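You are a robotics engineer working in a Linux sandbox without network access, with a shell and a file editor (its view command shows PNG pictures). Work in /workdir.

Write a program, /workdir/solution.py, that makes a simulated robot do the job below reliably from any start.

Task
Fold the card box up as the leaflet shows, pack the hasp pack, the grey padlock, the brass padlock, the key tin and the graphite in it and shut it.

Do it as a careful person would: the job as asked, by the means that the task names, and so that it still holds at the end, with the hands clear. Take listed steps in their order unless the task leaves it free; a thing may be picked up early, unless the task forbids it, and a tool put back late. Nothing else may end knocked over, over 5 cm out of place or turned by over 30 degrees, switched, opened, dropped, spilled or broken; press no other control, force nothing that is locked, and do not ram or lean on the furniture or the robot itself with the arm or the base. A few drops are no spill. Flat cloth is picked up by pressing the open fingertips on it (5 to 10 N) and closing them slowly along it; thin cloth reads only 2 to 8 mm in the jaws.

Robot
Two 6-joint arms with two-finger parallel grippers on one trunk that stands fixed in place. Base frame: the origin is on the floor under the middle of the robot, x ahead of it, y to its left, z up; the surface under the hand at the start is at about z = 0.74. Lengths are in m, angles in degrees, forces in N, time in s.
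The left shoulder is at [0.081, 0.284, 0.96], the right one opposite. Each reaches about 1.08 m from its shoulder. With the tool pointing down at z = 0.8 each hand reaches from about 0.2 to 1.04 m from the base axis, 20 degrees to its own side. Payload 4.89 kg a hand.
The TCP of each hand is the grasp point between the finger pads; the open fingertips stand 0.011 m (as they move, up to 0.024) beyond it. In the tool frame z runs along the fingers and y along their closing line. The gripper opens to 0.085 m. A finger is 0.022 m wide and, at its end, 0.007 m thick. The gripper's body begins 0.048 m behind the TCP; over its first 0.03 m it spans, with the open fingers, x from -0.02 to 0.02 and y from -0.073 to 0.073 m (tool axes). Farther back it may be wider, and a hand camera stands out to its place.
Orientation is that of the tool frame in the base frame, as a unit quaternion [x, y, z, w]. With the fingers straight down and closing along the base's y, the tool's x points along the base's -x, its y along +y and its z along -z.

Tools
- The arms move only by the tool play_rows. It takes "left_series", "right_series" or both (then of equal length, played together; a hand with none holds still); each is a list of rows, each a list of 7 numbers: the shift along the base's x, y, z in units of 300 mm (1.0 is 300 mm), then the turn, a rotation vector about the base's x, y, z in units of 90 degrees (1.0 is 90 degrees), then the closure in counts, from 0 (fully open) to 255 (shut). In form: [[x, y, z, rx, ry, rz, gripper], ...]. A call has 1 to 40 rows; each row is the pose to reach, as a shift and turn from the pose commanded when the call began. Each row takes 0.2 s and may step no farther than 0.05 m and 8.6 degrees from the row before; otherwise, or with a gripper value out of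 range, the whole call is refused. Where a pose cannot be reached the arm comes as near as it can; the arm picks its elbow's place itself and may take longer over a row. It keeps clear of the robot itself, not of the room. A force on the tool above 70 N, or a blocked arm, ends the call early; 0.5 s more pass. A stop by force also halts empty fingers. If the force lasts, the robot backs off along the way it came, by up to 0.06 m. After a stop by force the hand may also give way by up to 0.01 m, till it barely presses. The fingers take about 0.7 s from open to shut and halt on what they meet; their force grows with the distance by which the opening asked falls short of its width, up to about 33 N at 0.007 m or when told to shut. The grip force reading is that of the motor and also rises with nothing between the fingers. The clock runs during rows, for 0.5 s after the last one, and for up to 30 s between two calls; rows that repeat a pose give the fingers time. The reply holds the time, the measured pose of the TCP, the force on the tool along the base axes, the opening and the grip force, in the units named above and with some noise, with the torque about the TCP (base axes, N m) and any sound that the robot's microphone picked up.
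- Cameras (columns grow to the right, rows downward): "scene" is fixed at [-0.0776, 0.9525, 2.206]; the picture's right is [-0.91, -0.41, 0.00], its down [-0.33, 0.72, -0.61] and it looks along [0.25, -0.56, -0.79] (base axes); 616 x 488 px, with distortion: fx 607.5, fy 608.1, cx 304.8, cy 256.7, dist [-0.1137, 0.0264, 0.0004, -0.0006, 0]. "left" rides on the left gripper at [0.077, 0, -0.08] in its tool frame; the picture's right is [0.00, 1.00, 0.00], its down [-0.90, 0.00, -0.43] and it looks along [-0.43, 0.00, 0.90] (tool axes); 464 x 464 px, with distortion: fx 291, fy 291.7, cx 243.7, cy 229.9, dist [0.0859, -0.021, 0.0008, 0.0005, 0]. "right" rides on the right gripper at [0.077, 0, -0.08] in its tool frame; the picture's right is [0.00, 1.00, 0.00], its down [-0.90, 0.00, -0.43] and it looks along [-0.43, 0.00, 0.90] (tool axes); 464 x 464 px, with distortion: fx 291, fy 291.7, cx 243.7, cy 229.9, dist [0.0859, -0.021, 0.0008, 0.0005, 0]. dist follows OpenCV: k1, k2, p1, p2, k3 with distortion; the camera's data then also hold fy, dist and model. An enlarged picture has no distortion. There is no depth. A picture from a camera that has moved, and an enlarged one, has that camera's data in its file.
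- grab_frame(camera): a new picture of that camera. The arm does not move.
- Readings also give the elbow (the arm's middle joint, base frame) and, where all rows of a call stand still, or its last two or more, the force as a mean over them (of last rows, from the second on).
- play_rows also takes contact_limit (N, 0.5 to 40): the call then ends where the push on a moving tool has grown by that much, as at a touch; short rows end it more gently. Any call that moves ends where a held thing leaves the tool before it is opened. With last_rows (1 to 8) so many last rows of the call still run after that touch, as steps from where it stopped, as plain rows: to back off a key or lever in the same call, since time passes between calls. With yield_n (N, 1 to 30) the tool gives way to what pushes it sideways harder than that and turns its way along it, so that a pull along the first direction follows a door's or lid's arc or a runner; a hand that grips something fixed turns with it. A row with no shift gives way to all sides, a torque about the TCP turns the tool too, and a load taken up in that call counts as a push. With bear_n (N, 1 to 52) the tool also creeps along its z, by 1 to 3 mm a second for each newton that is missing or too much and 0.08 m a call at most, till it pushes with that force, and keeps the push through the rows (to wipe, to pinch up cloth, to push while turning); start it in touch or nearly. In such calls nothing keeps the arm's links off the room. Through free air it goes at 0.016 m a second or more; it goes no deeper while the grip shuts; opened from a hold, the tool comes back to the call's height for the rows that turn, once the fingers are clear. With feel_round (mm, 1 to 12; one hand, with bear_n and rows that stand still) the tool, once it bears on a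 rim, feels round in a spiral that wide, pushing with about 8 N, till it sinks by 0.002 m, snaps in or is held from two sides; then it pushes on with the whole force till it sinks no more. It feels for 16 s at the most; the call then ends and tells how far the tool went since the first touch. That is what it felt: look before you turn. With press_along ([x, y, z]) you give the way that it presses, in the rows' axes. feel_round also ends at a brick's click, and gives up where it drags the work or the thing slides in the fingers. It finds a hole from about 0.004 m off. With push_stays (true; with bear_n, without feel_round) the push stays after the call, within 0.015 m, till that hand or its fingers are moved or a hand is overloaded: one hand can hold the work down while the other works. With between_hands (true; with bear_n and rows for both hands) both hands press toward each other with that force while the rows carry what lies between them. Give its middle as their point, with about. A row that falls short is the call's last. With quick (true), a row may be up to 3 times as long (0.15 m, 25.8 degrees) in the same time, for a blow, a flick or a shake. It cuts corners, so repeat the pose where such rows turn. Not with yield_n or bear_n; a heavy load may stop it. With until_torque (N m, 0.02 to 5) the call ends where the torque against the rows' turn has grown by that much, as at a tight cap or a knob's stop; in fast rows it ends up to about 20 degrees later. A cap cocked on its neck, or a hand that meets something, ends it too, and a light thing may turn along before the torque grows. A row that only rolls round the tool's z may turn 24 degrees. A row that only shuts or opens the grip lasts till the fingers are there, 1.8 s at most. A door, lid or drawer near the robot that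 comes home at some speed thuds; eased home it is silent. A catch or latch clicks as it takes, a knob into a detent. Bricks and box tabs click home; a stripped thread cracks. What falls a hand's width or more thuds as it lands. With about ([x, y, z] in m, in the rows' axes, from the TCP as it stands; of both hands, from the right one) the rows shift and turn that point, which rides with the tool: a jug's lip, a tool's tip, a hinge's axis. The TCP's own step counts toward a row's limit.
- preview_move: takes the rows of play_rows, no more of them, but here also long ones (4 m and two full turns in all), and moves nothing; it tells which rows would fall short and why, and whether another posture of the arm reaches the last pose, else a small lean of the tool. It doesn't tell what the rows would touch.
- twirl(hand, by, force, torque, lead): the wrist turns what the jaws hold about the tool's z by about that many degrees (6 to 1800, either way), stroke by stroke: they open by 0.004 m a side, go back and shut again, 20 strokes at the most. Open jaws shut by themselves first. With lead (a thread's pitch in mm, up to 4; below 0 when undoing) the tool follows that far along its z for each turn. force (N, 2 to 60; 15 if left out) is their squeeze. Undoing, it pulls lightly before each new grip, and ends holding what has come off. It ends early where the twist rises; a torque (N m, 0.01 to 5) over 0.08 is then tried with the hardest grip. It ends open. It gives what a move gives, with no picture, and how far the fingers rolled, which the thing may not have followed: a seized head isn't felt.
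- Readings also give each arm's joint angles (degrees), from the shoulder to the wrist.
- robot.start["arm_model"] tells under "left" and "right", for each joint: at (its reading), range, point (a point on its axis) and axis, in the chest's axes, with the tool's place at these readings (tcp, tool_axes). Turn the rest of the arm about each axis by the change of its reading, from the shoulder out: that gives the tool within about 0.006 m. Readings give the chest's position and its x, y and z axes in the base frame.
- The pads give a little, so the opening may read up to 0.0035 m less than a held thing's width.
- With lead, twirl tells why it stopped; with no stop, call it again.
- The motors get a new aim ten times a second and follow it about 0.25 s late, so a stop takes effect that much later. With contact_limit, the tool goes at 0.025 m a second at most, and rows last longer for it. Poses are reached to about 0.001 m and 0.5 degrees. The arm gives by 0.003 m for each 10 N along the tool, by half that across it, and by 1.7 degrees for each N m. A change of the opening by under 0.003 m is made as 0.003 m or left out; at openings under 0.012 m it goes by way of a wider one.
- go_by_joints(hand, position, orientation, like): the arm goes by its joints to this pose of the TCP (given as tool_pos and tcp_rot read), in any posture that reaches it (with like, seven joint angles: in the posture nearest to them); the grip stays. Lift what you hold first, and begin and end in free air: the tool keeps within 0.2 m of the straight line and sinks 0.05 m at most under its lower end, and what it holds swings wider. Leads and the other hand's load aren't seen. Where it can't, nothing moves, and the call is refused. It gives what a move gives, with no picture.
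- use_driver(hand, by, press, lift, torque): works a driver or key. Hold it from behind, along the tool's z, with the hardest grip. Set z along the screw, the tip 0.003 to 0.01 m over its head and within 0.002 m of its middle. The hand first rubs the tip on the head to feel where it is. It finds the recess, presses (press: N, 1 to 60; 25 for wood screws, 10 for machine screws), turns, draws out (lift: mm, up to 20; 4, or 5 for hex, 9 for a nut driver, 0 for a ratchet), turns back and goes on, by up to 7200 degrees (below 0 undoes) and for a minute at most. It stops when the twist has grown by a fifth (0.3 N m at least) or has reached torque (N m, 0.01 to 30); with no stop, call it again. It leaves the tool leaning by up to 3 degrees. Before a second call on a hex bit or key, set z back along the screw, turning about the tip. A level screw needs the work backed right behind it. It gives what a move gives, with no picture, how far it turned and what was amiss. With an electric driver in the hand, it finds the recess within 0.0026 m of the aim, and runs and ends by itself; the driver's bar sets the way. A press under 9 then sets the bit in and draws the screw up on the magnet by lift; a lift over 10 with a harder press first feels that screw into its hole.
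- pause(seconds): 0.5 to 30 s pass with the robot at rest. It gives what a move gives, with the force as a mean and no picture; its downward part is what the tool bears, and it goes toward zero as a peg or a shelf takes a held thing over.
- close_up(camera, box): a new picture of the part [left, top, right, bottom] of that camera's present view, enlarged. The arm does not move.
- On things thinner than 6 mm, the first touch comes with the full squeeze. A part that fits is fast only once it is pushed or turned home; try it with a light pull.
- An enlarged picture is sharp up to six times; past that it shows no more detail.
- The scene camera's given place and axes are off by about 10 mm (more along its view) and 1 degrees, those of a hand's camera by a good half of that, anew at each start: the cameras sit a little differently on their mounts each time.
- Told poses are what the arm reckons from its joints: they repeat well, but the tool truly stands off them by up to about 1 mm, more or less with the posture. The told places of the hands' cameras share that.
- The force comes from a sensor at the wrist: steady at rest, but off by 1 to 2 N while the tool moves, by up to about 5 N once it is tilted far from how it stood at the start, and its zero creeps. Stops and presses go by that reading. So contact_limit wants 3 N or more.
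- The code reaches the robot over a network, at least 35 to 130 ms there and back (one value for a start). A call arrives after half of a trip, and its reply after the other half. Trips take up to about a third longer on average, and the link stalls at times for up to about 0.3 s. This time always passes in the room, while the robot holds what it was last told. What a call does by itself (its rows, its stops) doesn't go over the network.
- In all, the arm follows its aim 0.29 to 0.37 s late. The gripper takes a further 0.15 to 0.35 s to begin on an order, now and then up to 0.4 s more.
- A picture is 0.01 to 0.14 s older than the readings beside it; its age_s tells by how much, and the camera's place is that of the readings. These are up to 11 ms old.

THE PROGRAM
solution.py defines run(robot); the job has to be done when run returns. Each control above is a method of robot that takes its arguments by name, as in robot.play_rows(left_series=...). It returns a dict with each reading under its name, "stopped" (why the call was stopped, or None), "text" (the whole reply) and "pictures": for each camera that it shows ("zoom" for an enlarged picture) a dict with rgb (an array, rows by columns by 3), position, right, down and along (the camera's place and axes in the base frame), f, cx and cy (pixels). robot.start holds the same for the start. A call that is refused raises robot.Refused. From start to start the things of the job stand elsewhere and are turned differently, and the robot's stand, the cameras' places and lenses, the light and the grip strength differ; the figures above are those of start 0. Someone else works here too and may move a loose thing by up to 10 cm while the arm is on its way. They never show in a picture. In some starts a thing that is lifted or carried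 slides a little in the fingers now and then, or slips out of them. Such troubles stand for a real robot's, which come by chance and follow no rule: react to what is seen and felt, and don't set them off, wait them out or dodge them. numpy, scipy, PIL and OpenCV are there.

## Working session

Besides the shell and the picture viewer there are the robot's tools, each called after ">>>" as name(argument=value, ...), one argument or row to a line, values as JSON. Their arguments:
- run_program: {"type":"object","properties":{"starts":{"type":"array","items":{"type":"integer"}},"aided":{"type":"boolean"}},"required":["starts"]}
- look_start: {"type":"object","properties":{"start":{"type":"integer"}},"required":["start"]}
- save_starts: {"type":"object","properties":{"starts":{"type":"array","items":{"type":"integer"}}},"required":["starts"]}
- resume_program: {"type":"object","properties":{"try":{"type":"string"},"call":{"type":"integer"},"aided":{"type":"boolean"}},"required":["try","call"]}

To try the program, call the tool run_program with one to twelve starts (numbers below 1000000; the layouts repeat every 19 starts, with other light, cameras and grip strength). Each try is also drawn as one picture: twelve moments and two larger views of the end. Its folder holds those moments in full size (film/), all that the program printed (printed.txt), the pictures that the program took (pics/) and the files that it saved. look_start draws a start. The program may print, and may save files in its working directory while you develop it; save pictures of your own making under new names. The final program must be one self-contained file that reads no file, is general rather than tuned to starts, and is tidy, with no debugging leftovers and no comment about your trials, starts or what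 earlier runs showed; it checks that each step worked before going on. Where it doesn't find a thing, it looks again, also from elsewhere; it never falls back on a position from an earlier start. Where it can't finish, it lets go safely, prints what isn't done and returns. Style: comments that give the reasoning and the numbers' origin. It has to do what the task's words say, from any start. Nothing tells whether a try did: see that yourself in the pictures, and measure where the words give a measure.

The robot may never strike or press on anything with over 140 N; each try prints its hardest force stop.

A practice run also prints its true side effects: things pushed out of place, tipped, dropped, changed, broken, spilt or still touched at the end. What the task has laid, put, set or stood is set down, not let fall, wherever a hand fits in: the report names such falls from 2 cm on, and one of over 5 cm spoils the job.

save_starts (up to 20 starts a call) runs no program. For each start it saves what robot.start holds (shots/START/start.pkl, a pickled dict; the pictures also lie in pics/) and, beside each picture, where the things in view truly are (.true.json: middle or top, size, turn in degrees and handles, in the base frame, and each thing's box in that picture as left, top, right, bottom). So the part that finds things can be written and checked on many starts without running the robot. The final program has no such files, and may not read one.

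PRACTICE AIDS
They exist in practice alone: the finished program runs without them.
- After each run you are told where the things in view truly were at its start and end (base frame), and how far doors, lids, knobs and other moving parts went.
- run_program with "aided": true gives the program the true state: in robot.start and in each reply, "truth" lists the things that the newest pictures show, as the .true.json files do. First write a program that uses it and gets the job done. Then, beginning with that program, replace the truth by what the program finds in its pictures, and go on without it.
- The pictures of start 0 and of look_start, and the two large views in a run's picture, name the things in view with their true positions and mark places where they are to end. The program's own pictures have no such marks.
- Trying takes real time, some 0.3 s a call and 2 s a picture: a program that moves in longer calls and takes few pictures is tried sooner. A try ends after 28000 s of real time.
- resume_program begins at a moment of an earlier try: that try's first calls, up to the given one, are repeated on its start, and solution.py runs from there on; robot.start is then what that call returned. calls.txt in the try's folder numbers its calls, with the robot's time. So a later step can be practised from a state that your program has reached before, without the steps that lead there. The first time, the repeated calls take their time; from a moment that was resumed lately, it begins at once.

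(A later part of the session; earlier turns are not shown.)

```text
truly, at the start (base frame, m): card box middle [0.431, -0.202, 0.741], turned 174.0 degrees; hasp pack middle [0.469, 0.172, 0.76], turned -157.0 degrees; card box inside top [0.431, -0.204, 0.743], turned 174.0 degrees; grey padlock middle [0.364, 0.221, 0.76], turned -157.0 degrees; brass padlock middle [0.444, 0.256, 0.759], turned -157.0 degrees; key tin middle [0.386, 0.102, 0.76], turned -157.0 degrees; graphite middle [0.488, 0.104, 0.76], turned -157.0 degrees; box leaflet middle [0.763, -0.225, 0.873], turned -103.0 degrees; card box left side middle [0.557, -0.215, 0.741], turned to 0.0 degrees (shut 90.0, open 0.0); card box left front ear middle [0.569, -0.101, 0.741], turned to -0.0 degrees (shut 90.0, open 0.0); card box left back ear middle [0.545, -0.328, 0.741], turned to 0.0 degrees (shut 90.0, open 0.0); card box front wall middle [0.443, -0.089, 0.741], turned to -0.0 degrees (shut 90.0, open 0.0); card box back wall middle [0.42, -0.315, 0.741], turned to -0.0 degrees (shut 90.0, open 0.0); card box wall top middle [0.446, -0.061, 0.741], turned to -0.0 degrees (shut 90.0, open 0.0); card box left lid wing middle [0.524, -0.438, 0.741], turned to 0.0 degrees (shut 90.0, open 0.0); card box inner wall middle [0.449, -0.034, 0.741], turned to -0.0 degrees (shut 90.0, open 0.0)
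truly, at the end (base frame, m): card box middle [0.5, -0.162, 0.741], turned -180.0 degrees; hasp pack middle [0.46, -0.129, 0.752], turned -179.0 degrees; card box inside top [0.5, -0.164, 0.743], turned -180.0 degrees; grey padlock middle [0.449, -0.199, 0.752], turned -180.0 degrees; brass padlock middle [0.512, -0.195, 0.751], turned -180.0 degrees; key tin middle [0.552, -0.12, 0.752], turned -157.0 degrees; graphite middle [0.506, 0.036, 0.749], turned -146.0 degrees; card box lid flap middle [0.502, -0.415, 0.899], turned to 63.5 degrees (shut 90.0, open 0.0); card box left lid wing middle [0.597, -0.344, 0.843], turned to 95.2 degrees (shut 90.0, open 0.0); card box lid middle [0.501, -0.354, 0.826], turned to -0.2 degrees (shut 90.0, open 0.0); card box wall top middle [0.5, -0.076, 0.79], turned to 91.8 degrees (shut 90.0, open 0.0); card box right lid wing middle [0.405, -0.345, 0.843], turned to 92.2 degrees (shut 90.0, open 0.0); card box front wall middle [0.5, -0.073, 0.766], turned to 89.4 degrees (shut 90.0, open 0.0); card box inner wall middle [0.5, -0.08, 0.766], turned to 87.3 degrees (shut 90.0, open 0.0); shed set board middle [0.429, 0.168, 0.745], turned -157.0 degrees; card box left side middle [0.602, -0.161, 0.766], turned to 89.3 degrees (shut 90.0, open 0.0)
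truly, parts that move: card box left side turns from 90 (shut) to 0 (open) degrees: 0 at the start, 0 to 146.5 on the way, 89.3 at the end; card box left front ear turns from 90 (shut) to 0 (open) degrees: -0 at the start, -27.9 to 154.6 on the way, 89.6 at the end; card box left back ear turns from 90 (shut) to 0 (open) degrees: 0 at the start, -27.9 to 156.4 on the way, 85.3 at the end; card box front wall turns from 90 (shut) to 0 (open) degrees: -0 at the start, -0 to 90.5 on the way, 89.4 at the end; card box back wall turns from 90 (shut) to 0 (open) degrees: -0 at the start, -0.1 to 90.5 on the way, 39.4 at the end; card box wall top turns from 90 (shut) to 0 (open) degrees: -0 at the start, -0 to 94.7 on the way, 91.8 at the end; card box left lid wing turns from 90 (shut) to 0 (open) degrees: 0 at the start, 0 to 159.5 on the way, 95.2 at the end; card box inner wall turns from 90 (shut) to 0 (open) degrees: -0 at the start, -0 to 120.6 on the way, 87.3 at the end

start 201: the program ran to its end; ended at 773 s after 373 calls; force stops 0; side effects: none; picture: runs/062_start201/film.png
truly, at the start (base frame, m): card box middle [0.44, -0.231, 0.741], turned 150.0 degrees; card box inside top [0.439, -0.232, 0.743], turned 150.0 degrees; grey padlock middle [0.387, 0.121, 0.76], turned 7.0 degrees; brass padlock middle [0.299, 0.109, 0.759], turned 7.0 degrees; box leaflet middle [0.753, -0.13, 0.873], turned -82.0 degrees; card box left front ear middle [0.606, -0.194, 0.741], turned to -0.0 degrees (shut 90.0, open 0.0); card box wall top middle [0.51, -0.108, 0.741], turned to -0.0 degrees (shut 90.0, open 0.0); card box inner wall middle [0.524, -0.084, 0.741], turned to -0.0 degrees (shut 90.0, open 0.0); card box front wall middle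 [0.496, -0.132, 0.741], turned to -0.0 degrees (shut 90.0, open 0.0); card box left side middle [0.55, -0.294, 0.741], turned to 0.0 degrees (shut 90.0, open 0.0); card box right front ear middle [0.388, -0.069, 0.741], turned to -0.0 degrees (shut 90.0, open 0.0); card box right side middle [0.33, -0.168, 0.741], turned to 0.0 degrees (shut 90.0, open 0.0); card box left back ear middle [0.493, -0.392, 0.741], turned to 0.0 degrees (shut 90.0, open 0.0); card box back wall middle [0.384, -0.33, 0.741], turned to -0.0 degrees (shut 90.0, open 0.0); card box right back ear middle [0.274, -0.267, 0.741], turned to 0.0 degrees (shut 90.0, open 0.0); card box left lid wing middle [0.429, -0.484, 0.741], turned to 0.0 degrees (shut 90.0, open 0.0)
truly, at the end (base frame, m): card box inside top [0.506, -0.158, 0.743], turned -179.0 degrees; card box wall top middle [0.505, -0.071, 0.791], turned to 89.1 degrees (shut 90.0, open 0.0); card box back wall middle [0.507, -0.246, 0.766], turned to 90.0 degrees (shut 90.0, open 0.0); card box front wall middle [0.504, -0.067, 0.766], turned to 89.4 degrees (shut 90.0, open 0.0); card box inner wall middle [0.505, -0.075, 0.767], turned to 90.0 degrees (shut 90.0, open 0.0); card box lid middle [0.506, -0.162, 0.787], turned to 92.3 degrees (shut 90.0, open 0.0); card box lid flap middle [0.505, -0.078, 0.764], turned to 87.9 degrees (shut 90.0, open 0.0); box leaflet middle [0.753, -0.13, 0.873], turned -82.0 degrees; card box left lid wing middle [0.601, -0.158, 0.768], turned to 94.7 degrees (shut 90.0, open 0.0); card box left side middle [0.607, -0.156, 0.766], turned to 89.4 degrees (shut 90.0, open 0.0); card box right lid wing middle [0.41, -0.16, 0.768], turned to 93.4 degrees (shut 90.0, open 0.0); card box right side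 middle [0.404, -0.158, 0.766], turned to 89.4 degrees (shut 90.0, open 0.0); shed set board middle [0.338, 0.19, 0.745], turned 7.0 degrees
truly, parts that move: card box left front ear turns from 90 (shut) to 0 (open) degrees: -0 at the start, -27.9 to 154.1 on the way, 89.6 at the end; card box wall top turns from 90 (shut) to 0 (open) degrees: -0 at the start, -0 to 95 on the way, 89.1 at the end; card box inner wall turns from 90 (shut) to 0 (open) degrees: -0 at the start, -0 to 123.7 on the way, 90 at the end; card box front wall turns from 90 (shut) to 0 (open) degrees: -0 at the start, -0 to 90.5 on the way, 89.4 at the end; card box left side turns from 90 (shut) to 0 (open) degrees: 0 at the start, 0 to 146.2 on the way, 89.4 at the end; card box right front ear turns from 90 (shut) to 0 (open) degrees: -0 at the start, -26.5 to 154.9 on the way, 89.6 at the end; card box right side turns from 90 (shut) to 0 (open) degrees: 0 at the start, 0 to 145.6 on the way, 89.4 at the end; card box left back ear turns from 90 (shut) to 0 (open) degrees: 0 at the start, -27.9 to 155.7 on the way, 89.6 at the end

start 223: the program ran to its end; ended at 852 s after 404 calls; force stops 0; side effects: none; picture: runs/062_start223/film.png
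truly, at the start (base frame, m): card box middle [0.425, -0.21, 0.741], turned -7.0 degrees; hasp pack middle [0.577, 0.236, 0.76], turned 83.0 degrees; card box inside top [0.425, -0.208, 0.743], turned -7.0 degrees; grey padlock middle [0.671, 0.304, 0.76], turned 83.0 degrees; brass padlock middle [0.663, 0.216, 0.759], turned 83.0 degrees; key tin middle [0.556, 0.343, 0.76], turned 83.0 degrees; graphite middle [0.508, 0.252, 0.76], turned 83.0 degrees; box leaflet middle [0.721, -0.2, 0.873], turned -87.0 degrees; card box right back ear middle [0.565, -0.114, 0.741], turned to 0.0 degrees (shut 90.0, open 0.0); card box right side middle [0.55, -0.226, 0.741], turned to 0.0 degrees (shut 90.0, open 0.0); shed set board middle [0.593, 0.273, 0.745], turned 83.0 degrees; card box back wall middle [0.44, -0.097, 0.741], turned to -0.0 degrees (shut 90.0, open 0.0); card box right lid wing middle [0.569, -0.001, 0.741], turned to 0.0 degrees (shut 90.0, open 0.0); card box right front ear middle [0.535, -0.34, 0.741], turned to -0.0 degrees (shut 90.0, open 0.0); card box lid middle [0.454, 0.01, 0.741], turned to 0.0 degrees (shut 90.0, open 0.0); card box front wall middle [0.41, -0.323, 0.741], turned to -0.0 degrees (shut 90.0, open 0.0)
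truly, at the end (base frame, m): card box inside top [0.437, -0.314, 0.743], turned 0.0 degrees; card box wall top middle [0.436, -0.402, 0.79], turned to 92.5 degrees (shut 90.0, open 0.0); card box back wall middle [0.438, -0.227, 0.766], turned to 89.4 degrees (shut 90.0, open 0.0); card box lid middle [0.437, -0.311, 0.787], turned to 92.8 degrees (shut 90.0, open 0.0); card box front wall middle [0.436, -0.405, 0.766], turned to 89.4 degrees (shut 90.0, open 0.0); card box inner wall middle [0.436, -0.398, 0.766], turned to 86.6 degrees (shut 90.0, open 0.0); card box lid flap middle [0.436, -0.394, 0.764], turned to 87.3 degrees (shut 90.0, open 0.0); card box right lid wing middle [0.533, -0.314, 0.768], turned to 93.7 degrees (shut 90.0, open 0.0); card box right side middle [0.539, -0.317, 0.766], turned to 89.5 degrees (shut 90.0, open 0.0); box leaflet middle [0.721, -0.2, 0.873], turned -87.0 degrees; card box left lid wing middle [0.342, -0.312, 0.768], turned to 94.7 degrees (shut 90.0, open 0.0); card box left side middle [0.335, -0.315, 0.766], turned to 89.5 degrees (shut 90.0, open 0.0)
truly, parts that move: card box right back ear turns from 90 (shut) to 0 (open) degrees: 0 at the start, -27.1 to 155 on the way, 89.5 at the end; card box right side turns from 90 (shut) to 0 (open) degrees: 0 at the start, 0 to 145.8 on the way, 89.5 at the end; card box back wall turns from 90 (shut) to 0 (open) degrees: -0 at the start, -1.1 to 90.5 on the way, 89.4 at the end; card box right lid wing turns from 90 (shut) to 0 (open) degrees: 0 at the start, 0 to 156.9 on the way, 93.7 at the end; card box right front ear turns from 90 (shut) to 0 (open) degrees: -0 at the start, -27.1 to 153.9 on the way, 89.6 at the end; card box lid turns from 90 (shut) to 0 (open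) degrees: 0 at the start, -5.2 to 92.8 on the way, 92.8 at the end; card box front wall turns from 90 (shut) to 0 (open) degrees: -0 at the start, -0 to 90.6 on the way, 89.4 at the end; card box lid flap turns from 90 (shut) to 0 (open) degrees: 0 at the start, 0 to 108.5 on the way, 87.3 at the end

start 244: the program ran to its end; ended at 879 s after 429 calls; force stops 0; side effects: none; picture: runs/062_start244/film.png
truly, at the start (base frame, m): card box middle [0.388, -0.232, 0.741], turned 175.0 degrees; hasp pack middle [0.597, 0.198, 0.76], turned -81.0 degrees; card box inside top [0.388, -0.234, 0.743], turned 175.0 degrees; grey padlock middle [0.525, 0.108, 0.76], turned -81.0 degrees; brass padlock middle [0.509, 0.194, 0.759], turned -81.0 degrees; key tin middle [0.646, 0.102, 0.76], turned -81.0 degrees; graphite middle [0.667, 0.202, 0.76], turned -81.0 degrees; box leaflet middle [0.742, -0.242, 0.873], turned -94.0 degrees; card box left side middle [0.514, -0.243, 0.741], turned to 0.0 degrees (shut 90.0, open 0.0); card box left front ear middle [0.524, -0.129, 0.741], turned to -0.0 degrees (shut 90.0, open 0.0); shed set board middle [0.591, 0.159, 0.745], turned -81.0 degrees; card box left back ear middle [0.504, -0.356, 0.741], turned to 0.0 degrees (shut 90.0, open 0.0); card box front wall middle [0.398, -0.119, 0.741], turned to -0.0 degrees (shut 90.0, open 0.0); card box wall top middle [0.401, -0.091, 0.741], turned to -0.0 degrees (shut 90.0, open 0.0); card box inner wall middle [0.403, -0.064, 0.741], turned to -0.0 degrees (shut 90.0, open 0.0); card box back wall middle [0.378, -0.346, 0.741], turned to -0.0 degrees (shut 90.0, open 0.0)
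truly, at the end (base frame, m): card box inside top [0.504, -0.163, 0.743], turned 180.0 degrees; card box wall top middle [0.504, -0.075, 0.791], turned to 90.1 degrees (shut 90.0, open 0.0); box leaflet middle [0.742, -0.242, 0.873], turned -94.0 degrees; card box back wall middle [0.503, -0.25, 0.766], turned to 90.0 degrees (shut 90.0, open 0.0); card box front wall middle [0.504, -0.072, 0.766], turned to 89.4 degrees (shut 90.0, open 0.0); card box lid middle [0.504, -0.166, 0.787], turned to 92.3 degrees (shut 90.0, open 0.0); card box inner wall middle [0.504, -0.079, 0.766], turned to 89.1 degrees (shut 90.0, open 0.0); card box lid flap middle [0.504, -0.082, 0.764], turned to 87.9 degrees (shut 90.0, open 0.0); card box left lid wing middle [0.599, -0.164, 0.768], turned to 95.1 degrees (shut 90.0, open 0.0); card box left side middle [0.605, -0.161, 0.766], turned to 89.4 degrees (shut 90.0, open 0.0); card box right lid wing middle [0.407, -0.163, 0.768], turned to 92.7 degrees (shut 90.0, open 0.0); card box right side middle [0.402, -0.161, 0.766], turned to 89.4 degrees (shut 90.0, open 0.0); shed set board middle [0.591, 0.159, 0.745], turned -81.0 degrees
truly, parts that move: card box left side turns from 90 (shut) to 0 (open) degrees: 0 at the start, 0 to 146.1 on the way, 89.4 at the end; card box left front ear turns from 90 (shut) to 0 (open) degrees: -0 at the start, -27.7 to 154 on the way, 89.6 at the end; card box left back ear turns from 90 (shut) to 0 (open) degrees: 0 at the start, -27.7 to 156 on the way, 89.6 at the end; card box front wall turns from 90 (shut) to 0 (open) degrees: -0 at the start, -0 to 90.5 on the way, 89.4 at the end; card box wall top turns from 90 (shut) to 0 (open) degrees: -0 at the start, -0 to 95 on the way,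 90.1 at the end; card box inner wall turns from 90 (shut) to 0 (open) degrees: -0 at the start, -0 to 121.8 on the way, 89.1 at the end; card box back wall turns from 90 (shut) to 0 (open) degrees: -0 at the start, -0.4 to 90.5 on the way, 90 at the end; card box left lid wing turns from 90 (shut) to 0 (open) degrees: 0 at the start, 0 to 159.3 on the way, 95.1 at the end

start 264: the program ran to its end; ended at 808 s after 389 calls; force stops 0; side effects: none; picture: runs/062_start264/film.png
truly, at the start (base frame, m): card box middle [0.435, -0.168, 0.741], turned 166.0 degrees; hasp pack middle [0.537, 0.242, 0.76], turned -45.0 degrees; card box inside top [0.434, -0.17, 0.743], turned 166.0 degrees; grey padlock middle [0.533, 0.126, 0.76], turned -45.0 degrees; brass padlock middle [0.469, 0.186, 0.759], turned -45.0 degrees; key tin middle [0.634, 0.193, 0.76], turned -45.0 degrees; graphite middle [0.592, 0.286, 0.76], turned -45.0 degrees; box leaflet middle [0.832, -0.186, 0.873], turned -89.0 degrees; card box left side middle [0.557, -0.2, 0.741], turned to 0.0 degrees (shut 90.0, open 0.0); card box left back ear middle [0.529, -0.309, 0.741], turned to 0.0 degrees (shut 90.0, open 0.0); card box left front ear middle [0.585, -0.088, 0.741], turned to -0.0 degrees (shut 90.0, open 0.0); shed set board middle [0.556, 0.206, 0.745], turned -45.0 degrees; card box left lid wing middle [0.492, -0.416, 0.741], turned to 0.0 degrees (shut 90.0, open 0.0); card box back wall middle [0.407, -0.279, 0.741], turned to -0.0 degrees (shut 90.0, open 0.0); card box front wall middle [0.463, -0.058, 0.741], turned to -0.0 degrees (shut 90.0, open 0.0); card box wall top middle [0.469, -0.031, 0.741], turned to -0.0 degrees (shut 90.0, open 0.0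)
truly, at the end (base frame, m): card box inside top [0.506, -0.173, 0.743], turned 180.0 degrees; card box wall top middle [0.506, -0.085, 0.791], turned to 87.3 degrees (shut 90.0, open 0.0); card box back wall middle [0.505, -0.26, 0.766], turned to 90.0 degrees (shut 90.0, open 0.0); card box front wall middle [0.506, -0.082, 0.766], turned to 89.4 degrees (shut 90.0, open 0.0); card box inner wall middle [0.506, -0.089, 0.767], turned to 91.9 degrees (shut 90.0, open 0.0); card box lid middle [0.506, -0.176, 0.787], turned to 92.3 degrees (shut 90.0, open 0.0); card box lid flap middle [0.506, -0.092, 0.764], turned to 87.9 degrees (shut 90.0, open 0.0); card box left lid wing middle [0.601, -0.174, 0.768], turned to 94.7 degrees (shut 90.0, open 0.0); card box left side middle [0.608, -0.171, 0.766], turned to 89.4 degrees (shut 90.0, open 0.0); card box right lid wing middle [0.41, -0.173, 0.768], turned to 92.7 degrees (shut 90.0, open 0.0); card box right side middle [0.404, -0.17, 0.766], turned to 89.4 degrees (shut 90.0, open 0.0); box leaflet middle [0.832, -0.186, 0.873], turned -89.0 degrees; shed set board middle [0.556, 0.206, 0.745], turned -45.0 degrees
truly, parts that move: card box left side turns from 90 (shut) to 0 (open) degrees: 0 at the start, 0 to 145.8 on the way, 89.4 at the end; card box left back ear turns from 90 (shut) to 0 (open) degrees: 0 at the start, -26.9 to 156.5 on the way, 89.6 at the end; card box left front ear turns from 90 (shut) to 0 (open) degrees: -0 at the start, -27 to 153.9 on the way, 89.6 at the end; card box left lid wing turns from 90 (shut) to 0 (open) degrees: 0 at the start, 0 to 158.6 on the way, 94.7 at the end; card box back wall turns from 90 (shut) to 0 (open) degrees: -0 at the start, -0.2 to 90.5 on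 the way, 90 at the end; card box front wall turns from 90 (shut) to 0 (open) degrees: -0 at the start, -0 to 90.5 on the way, 89.4 at the end; card box wall top turns from 90 (shut) to 0 (open) degrees: -0 at the start, -0 to 95 on the way, 87.3 at the end; card box inner wall turns from 90 (shut) to 0 (open) degrees: -0 at the start, -0 to 122.5 on the way, 91.9 at the end

start 272: the program ran to its end; ended at 871 s after 437 calls; force stops 0; side effects: kit hasp was dropped, not set down; hasp pack was let fall 6 cm into its place; picture: runs/062_start272/film.png
truly, at the start (base frame, m): card box middle [0.465, -0.265, 0.741], turned 141.0 degrees; hasp pack middle [0.434, 0.123, 0.76], turned 29.0 degrees; card box inside top [0.464, -0.266, 0.743], turned 141.0 degrees; grey padlock middle [0.544, 0.086, 0.76], turned 29.0 degrees; brass padlock middle [0.468, 0.041, 0.759], turned 29.0 degrees; key tin middle [0.508, 0.202, 0.76], turned 29.0 degrees; graphite middle [0.407, 0.188, 0.76], turned 29.0 degrees; shed set board middle [0.473, 0.131, 0.745], turned 29.0 degrees; box leaflet middle [0.801, -0.149, 0.873], turned -94.0 degrees; card box left front ear middle [0.636, -0.255, 0.741], turned to -0.0 degrees (shut 90.0, open 0.0); card box front wall middle [0.537, -0.176, 0.741], turned to -0.0 degrees (shut 90.0, open 0.0); card box wall top middle [0.554, -0.155, 0.741], turned to -0.0 degrees (shut 90.0, open 0.0); card box inner wall middle [0.571, -0.133, 0.741], turned to -0.0 degrees (shut 90.0, open 0.0); card box left side middle [0.564, -0.344, 0.741], turned to 0.0 degrees (shut 90.0, open 0.0); card box right front ear middle [0.439, -0.096, 0.741], turned to -0.0 degrees (shut 90.0, open 0.0); card box right side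 middle [0.367, -0.186, 0.741], turned to 0.0 degrees (shut 90.0, open 0.0)
truly, at the end (base frame, m): card box inside top [0.504, -0.163, 0.743], turned -180.0 degrees; card box wall top middle [0.503, -0.075, 0.79], turned to 91.2 degrees (shut 90.0, open 0.0); card box back wall middle [0.504, -0.251, 0.766], turned to 89.4 degrees (shut 90.0, open 0.0); card box front wall middle [0.503, -0.072, 0.766], turned to 89.4 degrees (shut 90.0, open 0.0); card box lid middle [0.504, -0.167, 0.787], turned to 92.9 degrees (shut 90.0, open 0.0); card box inner wall middle [0.503, -0.079, 0.766], turned to 88.0 degrees (shut 90.0, open 0.0); card box lid flap middle [0.503, -0.083, 0.764], turned to 87.2 degrees (shut 90.0, open 0.0); card box left lid wing middle [0.599, -0.164, 0.768], turned to 94.2 degrees (shut 90.0, open 0.0); card box left side middle [0.605, -0.161, 0.766], turned to 89.5 degrees (shut 90.0, open 0.0); box leaflet middle [0.801, -0.149, 0.873], turned -94.0 degrees; card box right lid wing middle [0.408, -0.165, 0.768], turned to 94.9 degrees (shut 90.0, open 0.0); card box right side middle [0.402, -0.162, 0.766], turned to 89.5 degrees (shut 90.0, open 0.0); shed set board middle [0.473, 0.131, 0.745], turned 29.0 degrees
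truly, parts that move: card box left front ear turns from 90 (shut) to 0 (open) degrees: -0 at the start, -27.9 to 153 on the way, 89.6 at the end; card box front wall turns from 90 (shut) to 0 (open) degrees: -0 at the start, -0 to 90.5 on the way, 89.4 at the end; card box wall top turns from 90 (shut) to 0 (open) degrees: -0 at the start, -0 to 95 on the way, 91.2 at the end; card box inner wall turns from 90 (shut) to 0 (open) degrees: -0 at the start, -0 to 123 on the way, 88 at the end; card box left side turns from 90 (shut) to 0 (open) degrees: 0 at the start, 0 to 146.4 on the way, 89.5 at the end; card box right front ear turns from 90 (shut) to 0 (open) degrees: -0 at the start, -22.8 to 152.7 on the way, 89.6 at the end; card box right side turns from 90 (shut) to 0 (open) degrees: 0 at the start, 0 to 144.2 on the way, 89.5 at the end; card box left back ear turns from 90 (shut) to 0 (open) degrees: 0 at the start, -27.9 to 156 on the way, 89.5 at the end

start 292: the program ran to its end; ended at 773 s after 359 calls; force stops 0; side effects: none; picture: runs/062_start292/film.png
truly, at the start (base frame, m): card box middle [0.455, -0.202, 0.741], turned 175.0 degrees; hasp pack middle [0.593, 0.303, 0.76], turned -44.0 degrees; card box inside top [0.455, -0.203, 0.743], turned 175.0 degrees; grey padlock middle [0.59, 0.187, 0.76], turned -44.0 degrees; brass padlock middle [0.525, 0.246, 0.759], turned -44.0 degrees; key tin middle [0.69, 0.255, 0.76], turned -44.0 degrees; graphite middle [0.647, 0.348, 0.76], turned -44.0 degrees; card box left side middle [0.58, -0.212, 0.741], turned to 0.0 degrees (shut 90.0, open 0.0); shed set board middle [0.612, 0.268, 0.745], turned -44.0 degrees; card box left front ear middle [0.59, -0.097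, 0.741], turned to -0.0 degrees (shut 90.0, open 0.0); card box front wall middle [0.464, -0.088, 0.741], turned to -0.0 degrees (shut 90.0, open 0.0); card box wall top middle [0.466, -0.06, 0.741], turned to -0.0 degrees (shut 90.0, open 0.0); card box inner wall middle [0.469, -0.033, 0.741], turned to -0.0 degrees (shut 90.0, open 0.0); card box left back ear middle [0.571, -0.325, 0.741], turned to 0.0 degrees (shut 90.0, open 0.0); card box back wall middle [0.445, -0.315, 0.741], turned to -0.0 degrees (shut 90.0, open 0.0); box leaflet middle [0.805, -0.199, 0.873], turned -78.0 degrees
truly, at the end (base frame, m): card box inside top [0.51, -0.156, 0.743], turned -180.0 degrees; card box wall top middle [0.51, -0.068, 0.79], turned to 93.1 degrees (shut 90.0, open 0.0); card box front wall middle [0.51, -0.065, 0.766], turned to 89.4 degrees (shut 90.0, open 0.0); card box back wall middle [0.511, -0.244, 0.766], turned to 88.4 degrees (shut 90.0, open 0.0); card box inner wall middle [0.51, -0.072, 0.766], turned to 86.0 degrees (shut 90.0, open 0.0); card box lid middle [0.51, -0.16, 0.787], turned to 93.8 degrees (shut 90.0, open 0.0); card box lid flap middle [0.51, -0.076, 0.764], turned to 86.1 degrees (shut 90.0, open 0.0); card box left lid wing middle [0.606, -0.157, 0.768], turned to 94.1 degrees (shut 90.0, open 0.0); card box left side middle [0.612, -0.153, 0.766], turned to 89.5 degrees (shut 90.0, open 0.0); box leaflet middle [0.805, -0.199, 0.873], turned -78.0 degrees; card box right lid wing middle [0.415, -0.159, 0.768], turned to 95.5 degrees (shut 90.0, open 0.0); card box right side middle [0.409, -0.155, 0.766], turned to 89.5 degrees (shut 90.0, open 0.0); shed set board middle [0.612, 0.268, 0.745], turned -44.0 degrees
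truly, parts that move: card box left side turns from 90 (shut) to 0 (open) degrees: 0 at the start, 0 to 146.4 on the way, 89.5 at the end; card box left front ear turns from 90 (shut) to 0 (open) degrees: -0 at the start, -27.9 to 154.4 on the way, 89.6 at the end; card box front wall turns from 90 (shut) to 0 (open) degrees: -0 at the start, -0 to 90.5 on the way, 89.4 at the end; card box wall top turns from 90 (shut) to 0 (open) degrees: -0 at the start, -0 to 95 on the way, 93.1 at the end; card box inner wall turns from 90 (shut) to 0 (open) degrees: -0 at the start, -0 to 122.2 on the way, 86 at the end; card box left back ear turns from 90 (shut) to 0 (open) degrees: 0 at the start, -27.9 to 156.1 on the way, 89.5 at the end; card box back wall turns from 90 (shut) to 0 (open) degrees: -0 at the start, -0.2 to 90.5 on the way, 88.4 at the end; card box left lid wing turns from 90 (shut) to 0 (open) degrees: 0 at the start, 0 to 157.7 on the way, 94.1 at the end

start 316: the program ran to its end; ended at 838 s after 424 calls; force stops 0; side effects: none; picture: runs/062_start316/film.png
truly, at the start (base frame, m): card box middle [0.408, -0.21, 0.741], turned 158.0 degrees; hasp pack middle [0.555, 0.17, 0.76], turned -180.0 degrees; card box inside top [0.407, -0.212, 0.743], turned 158.0 degrees; grey padlock middle [0.477, 0.255, 0.76], turned -180.0 degrees; brass padlock middle [0.565, 0.258, 0.759], turned -180.0 degrees; key tin middle [0.452, 0.136, 0.76], turned -180.0 degrees; graphite middle [0.548, 0.1, 0.76], turned -180.0 degrees; box leaflet middle [0.769, -0.163, 0.873], turned -92.0 degrees; card box left front ear middle [0.567, -0.15, 0.741], turned to -0.0 degrees (shut 90.0, open 0.0); card box left side middle [0.525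, -0.257, 0.741], turned to 0.0 degrees (shut 90.0, open 0.0); shed set board middle [0.517, 0.182, 0.745], turned -180.0 degrees; card box front wall middle [0.45, -0.105, 0.741], turned to -0.0 degrees (shut 90.0, open 0.0); card box wall top middle [0.46, -0.079, 0.741], turned to -0.0 degrees (shut 90.0, open 0.0); card box inner wall middle [0.47, -0.053, 0.741], turned to -0.0 degrees (shut 90.0, open 0.0); card box left back ear middle [0.483, -0.362, 0.741], turned to 0.0 degrees (shut 90.0, open 0.0); card box back wall middle [0.366, -0.316, 0.741], turned to -0.0 degrees (shut 90.0, open 0.0)
truly, at the end (base frame, m): card box inside top [0.495, -0.157, 0.743], turned 180.0 degrees; card box wall top middle [0.495, -0.069, 0.79], turned to 92.0 degrees (shut 90.0, open 0.0); card box back wall middle [0.495, -0.244, 0.766], turned to 89.9 degrees (shut 90.0, open 0.0); card box front wall middle [0.495, -0.066, 0.766], turned to 89.4 degrees (shut 90.0, open 0.0); card box lid middle [0.495, -0.16, 0.787], turned to 92.3 degrees (shut 90.0, open 0.0); card box inner wall middle [0.495, -0.073, 0.766], turned to 87.1 degrees (shut 90.0, open 0.0); card box lid flap middle [0.495, -0.076, 0.764], turned to 87.9 degrees (shut 90.0, open 0.0); card box left lid wing middle [0.591, -0.158, 0.768], turned to 94.3 degrees (shut 90.0, open 0.0); card box left side middle [0.597, -0.155, 0.766], turned to 89.4 degrees (shut 90.0, open 0.0); box leaflet middle [0.769, -0.163, 0.873], turned -92.0 degrees; card box right lid wing middle [0.399, -0.157, 0.768], turned to 93.1 degrees (shut 90.0, open 0.0); card box right side middle [0.394, -0.155, 0.766], turned to 89.4 degrees (shut 90.0, open 0.0); shed set board middle [0.517, 0.182, 0.745], turned -180.0 degrees
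truly, parts that move: card box left front ear turns from 90 (shut) to 0 (open) degrees: -0 at the start, -27.9 to 155 on the way, 89.6 at the end; card box left side turns from 90 (shut) to 0 (open) degrees: 0 at the start, 0 to 146.5 on the way, 89.4 at the end; card box front wall turns from 90 (shut) to 0 (open) degrees: -0 at the start, -0 to 90.5 on the way, 89.4 at the end; card box wall top turns from 90 (shut) to 0 (open) degrees: -0 at the start, -0 to 95 on the way, 92 at the end; card box inner wall turns from 90 (shut) to 0 (open) degrees: -0 at the start, -0 to 121.8 on the way, 87.1 at the end; card box left back ear turns from 90 (shut) to 0 (open) degrees: 0 at the start, -27.9 to 155.4 on the way, 89.6 at the end; card box back wall turns from 90 (shut) to 0 (open) degrees: -0 at the start, -0.3 to 90.5 on the way, 89.9 at the end; card box lid turns from 90 (shut) to 0 (open) degrees: 0 at the start, -4.3 to 92.3 on the way, 92.3 at the end

start 338: the program ran to its end; ended at 744 s after 378 calls; force stops 0; side effects: none; picture: runs/062_start338/film.png
truly, at the start (base frame, m): card box middle [0.482, -0.174, 0.741], turned -167.0 degrees; hasp pack middle [0.654, 0.168, 0.76], turned -105.0 degrees; card box inside top [0.482, -0.176, 0.743], turned -167.0 degrees; grey padlock middle [0.551, 0.115, 0.76], turned -105.0 degrees; brass padlock middle [0.572, 0.201, 0.759], turned -105.0 degrees; key tin middle [0.659, 0.06, 0.76], turned -105.0 degrees; graphite middle [0.72, 0.142, 0.76], turned -105.0 degrees; box leaflet middle [0.834, -0.323, 0.873], turned -90.0 degrees; card box left back ear middle [0.63, -0.257, 0.741], turned to 0.0 degrees (shut 90.0, open 0.0); card box left lid wing middle [0.645, -0.369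, 0.741], turned to 0.0 degrees (shut 90.0, open 0.0); card box left side middle [0.605, -0.146, 0.741], turned to 0.0 degrees (shut 90.0, open 0.0); shed set board middle [0.633, 0.135, 0.745], turned -105.0 degrees; card box back wall middle [0.507, -0.285, 0.741], turned to -0.0 degrees (shut 90.0, open 0.0); card box lid middle [0.531, -0.391, 0.741], turned to 0.0 degrees (shut 90.0, open 0.0); card box lid flap middle [0.554, -0.493, 0.741], turned to 0.0 degrees (shut 90.0, open 0.0); card box left front ear middle [0.579, -0.034, 0.741], turned to -0.0 degrees (shut 90.0, open 0.0)
truly, at the end (base frame, m): card box inside top [0.514, -0.161, 0.743], turned 180.0 degrees; card box wall top middle [0.514, -0.073, 0.791], turned to 89.6 degrees (shut 90.0, open 0.0); card box back wall middle [0.513, -0.248, 0.766], turned to 90.0 degrees (shut 90.0, open 0.0); card box lid middle [0.514, -0.164, 0.787], turned to 92.3 degrees (shut 90.0, open 0.0); card box front wall middle [0.514, -0.07, 0.766], turned to 89.4 degrees (shut 90.0, open 0.0); card box inner wall middle [0.514, -0.077, 0.766], turned to 89.6 degrees (shut 90.0, open 0.0); card box lid flap middle [0.514, -0.08, 0.764], turned to 87.9 degrees (shut 90.0, open 0.0); card box left lid wing middle [0.609, -0.162, 0.768], turned to 94.1 degrees (shut 90.0, open 0.0); card box left side middle [0.615, -0.159, 0.766], turned to 89.4 degrees (shut 90.0, open 0.0); box leaflet middle [0.834, -0.323, 0.873], turned -90.0 degrees; card box right lid wing middle [0.418, -0.161, 0.768], turned to 93.4 degrees (shut 90.0, open 0.0); shed set board middle [0.633, 0.135, 0.745], turned -105.0 degrees; card box right side middle [0.412, -0.158, 0.766], turned to 89.4 degrees (shut 90.0, open 0.0)
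truly, parts that move: card box left back ear turns from 90 (shut) to 0 (open) degrees: 0 at the start, -26.6 to 155.5 on the way, 89.6 at the end; card box left lid wing turns from 90 (shut) to 0 (open) degrees: 0 at the start, 0 to 157.7 on the way, 94.1 at the end; card box left side turns from 90 (shut) to 0 (open) degrees: 0 at the start, 0 to 145.7 on the way, 89.4 at the end; card box back wall turns from 90 (shut) to 0 (open) degrees: -0 at the start, -0.2 to 90.5 on the way, 90 at the end; card box lid turns from 90 (shut) to 0 (open) degrees: 0 at the start, -2.5 to 92.3 on the way, 92.3 at the end; card box lid flap turns from 90 (shut) to 0 (open) degrees: 0 at the start, 0 to 110.3 on the way, 87.9 at the end; card box left front ear turns from 90 (shut) to 0 (open) degrees: -0 at the start, -26.6 to 154 on the way, 89.6 at the end; card box right back ear turns from 90 (shut) to 0 (open) degrees: 0 at the start, -25.6 to 154.1 on the way, 89.6 at the end
```

```bash
cd /workdir && ls && wc -l src/*.py
```

```text
pics
runs
shots
solution.py
src
start0
tools
v
   121 src/a_kin.py
   167 src/b_rig.py
    93 src/c_box.py
   299 src/d_eyes.py
    89 src/dev1.py
    83 src/e_items.py
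   312 src/f_work.py
   317 src/g_fold.py
   351 src/h_pack.py
    26 src/hook_drag.py
     2 src/hook_fw.py
     8 src/hook_jam.py
    28 src/hook_prev.py
    11 src/hook_trace.py
    13 src/i_run.py
    29 src/m.py
  1949 total
```

```bash
cd /workdir && python3 tools/sumry.py 062 | head -150
```

```text
062_start114 DONE 801.3 1116 | 1:slide 3:click40 4:slide 7:slide 7:slide 12:g lid 93.0
062_start138 DONE 831.3 1141 | 1:slide 3:slide 3:click46 7:slide lid 92.0
062_start161 FAILED@3 <run_path>.Trouble: it did not work in 6 attempts | 1:slide 3:rolled 3:rolled 3:slide 3:rolled 3:rolled 3:rolled
062_start181 FAILED@13 <run_path>.Trouble: it did not work in 6 attempts | 1:slide 3:slide 3:click40 4:slide 7:slide 7:slide 7:pry 7:pry 13:RETRY(stopped in row 7 (left hand): the held thing left ) 13:RETRY(stopped in row 10 (left hand): the force on the to) 13:RETRY(stopped in row 10 (left hand): the force on the to) 13:RETRY(stopped in row 10 (left hand): the force on the to) 13:RETRY(stopped in row 10 (left hand): the force on the to) 13:RETRY(stopped in row 10 (left hand): the force on 
062_start201 DONE 773.3 1086 | 0:short 0:short 1:slide 3:slide 3:click46 lid 92.0
062_start223 DONE 852.2 1191 | 1:slide 2:slide 3:click52 4:slide 7:slide lid 92.0
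062_start244 DONE 878.6 1238 | 1:slide 3:slide 3:click40 4:slide 7:slide 7:slide 7:pry lid 93.0
062_start264 DONE 808.1 1171 | 1:slide 3:click40 7:pry 10:nudge lid 92.5
062_start272 DONE 871.2 1202 | 0:short 0:short 1:slide 3:slide 3:click40 7:slide 9:RETRY(the hasp pack slipped out) 9:RETRY(there is no room for the fingers beside the hasp p) 9:RETRY(there is no room for the fingers beside the hasp p) 9:RETRY(there is no room for the fingers beside the hasp p) 9:RETRY(there is no room for the fingers beside the hasp p) 9:RETRY(there is no room for the fingers beside the hasp p) 12:g lid 92.0
062_start292 DONE 772.9 1088 | 1:slide 3:click40 lid 92.5
062_start316 DONE 838.1 1141 | 1:slide 3:slide 3:click46 4:slide 13:g 13:RETRY(the graphite was not gripped) 13:g lid 91.5
062_start338 DONE 743.6 1053 | 1:slide 3:click46 7:slide lid 92.0
```

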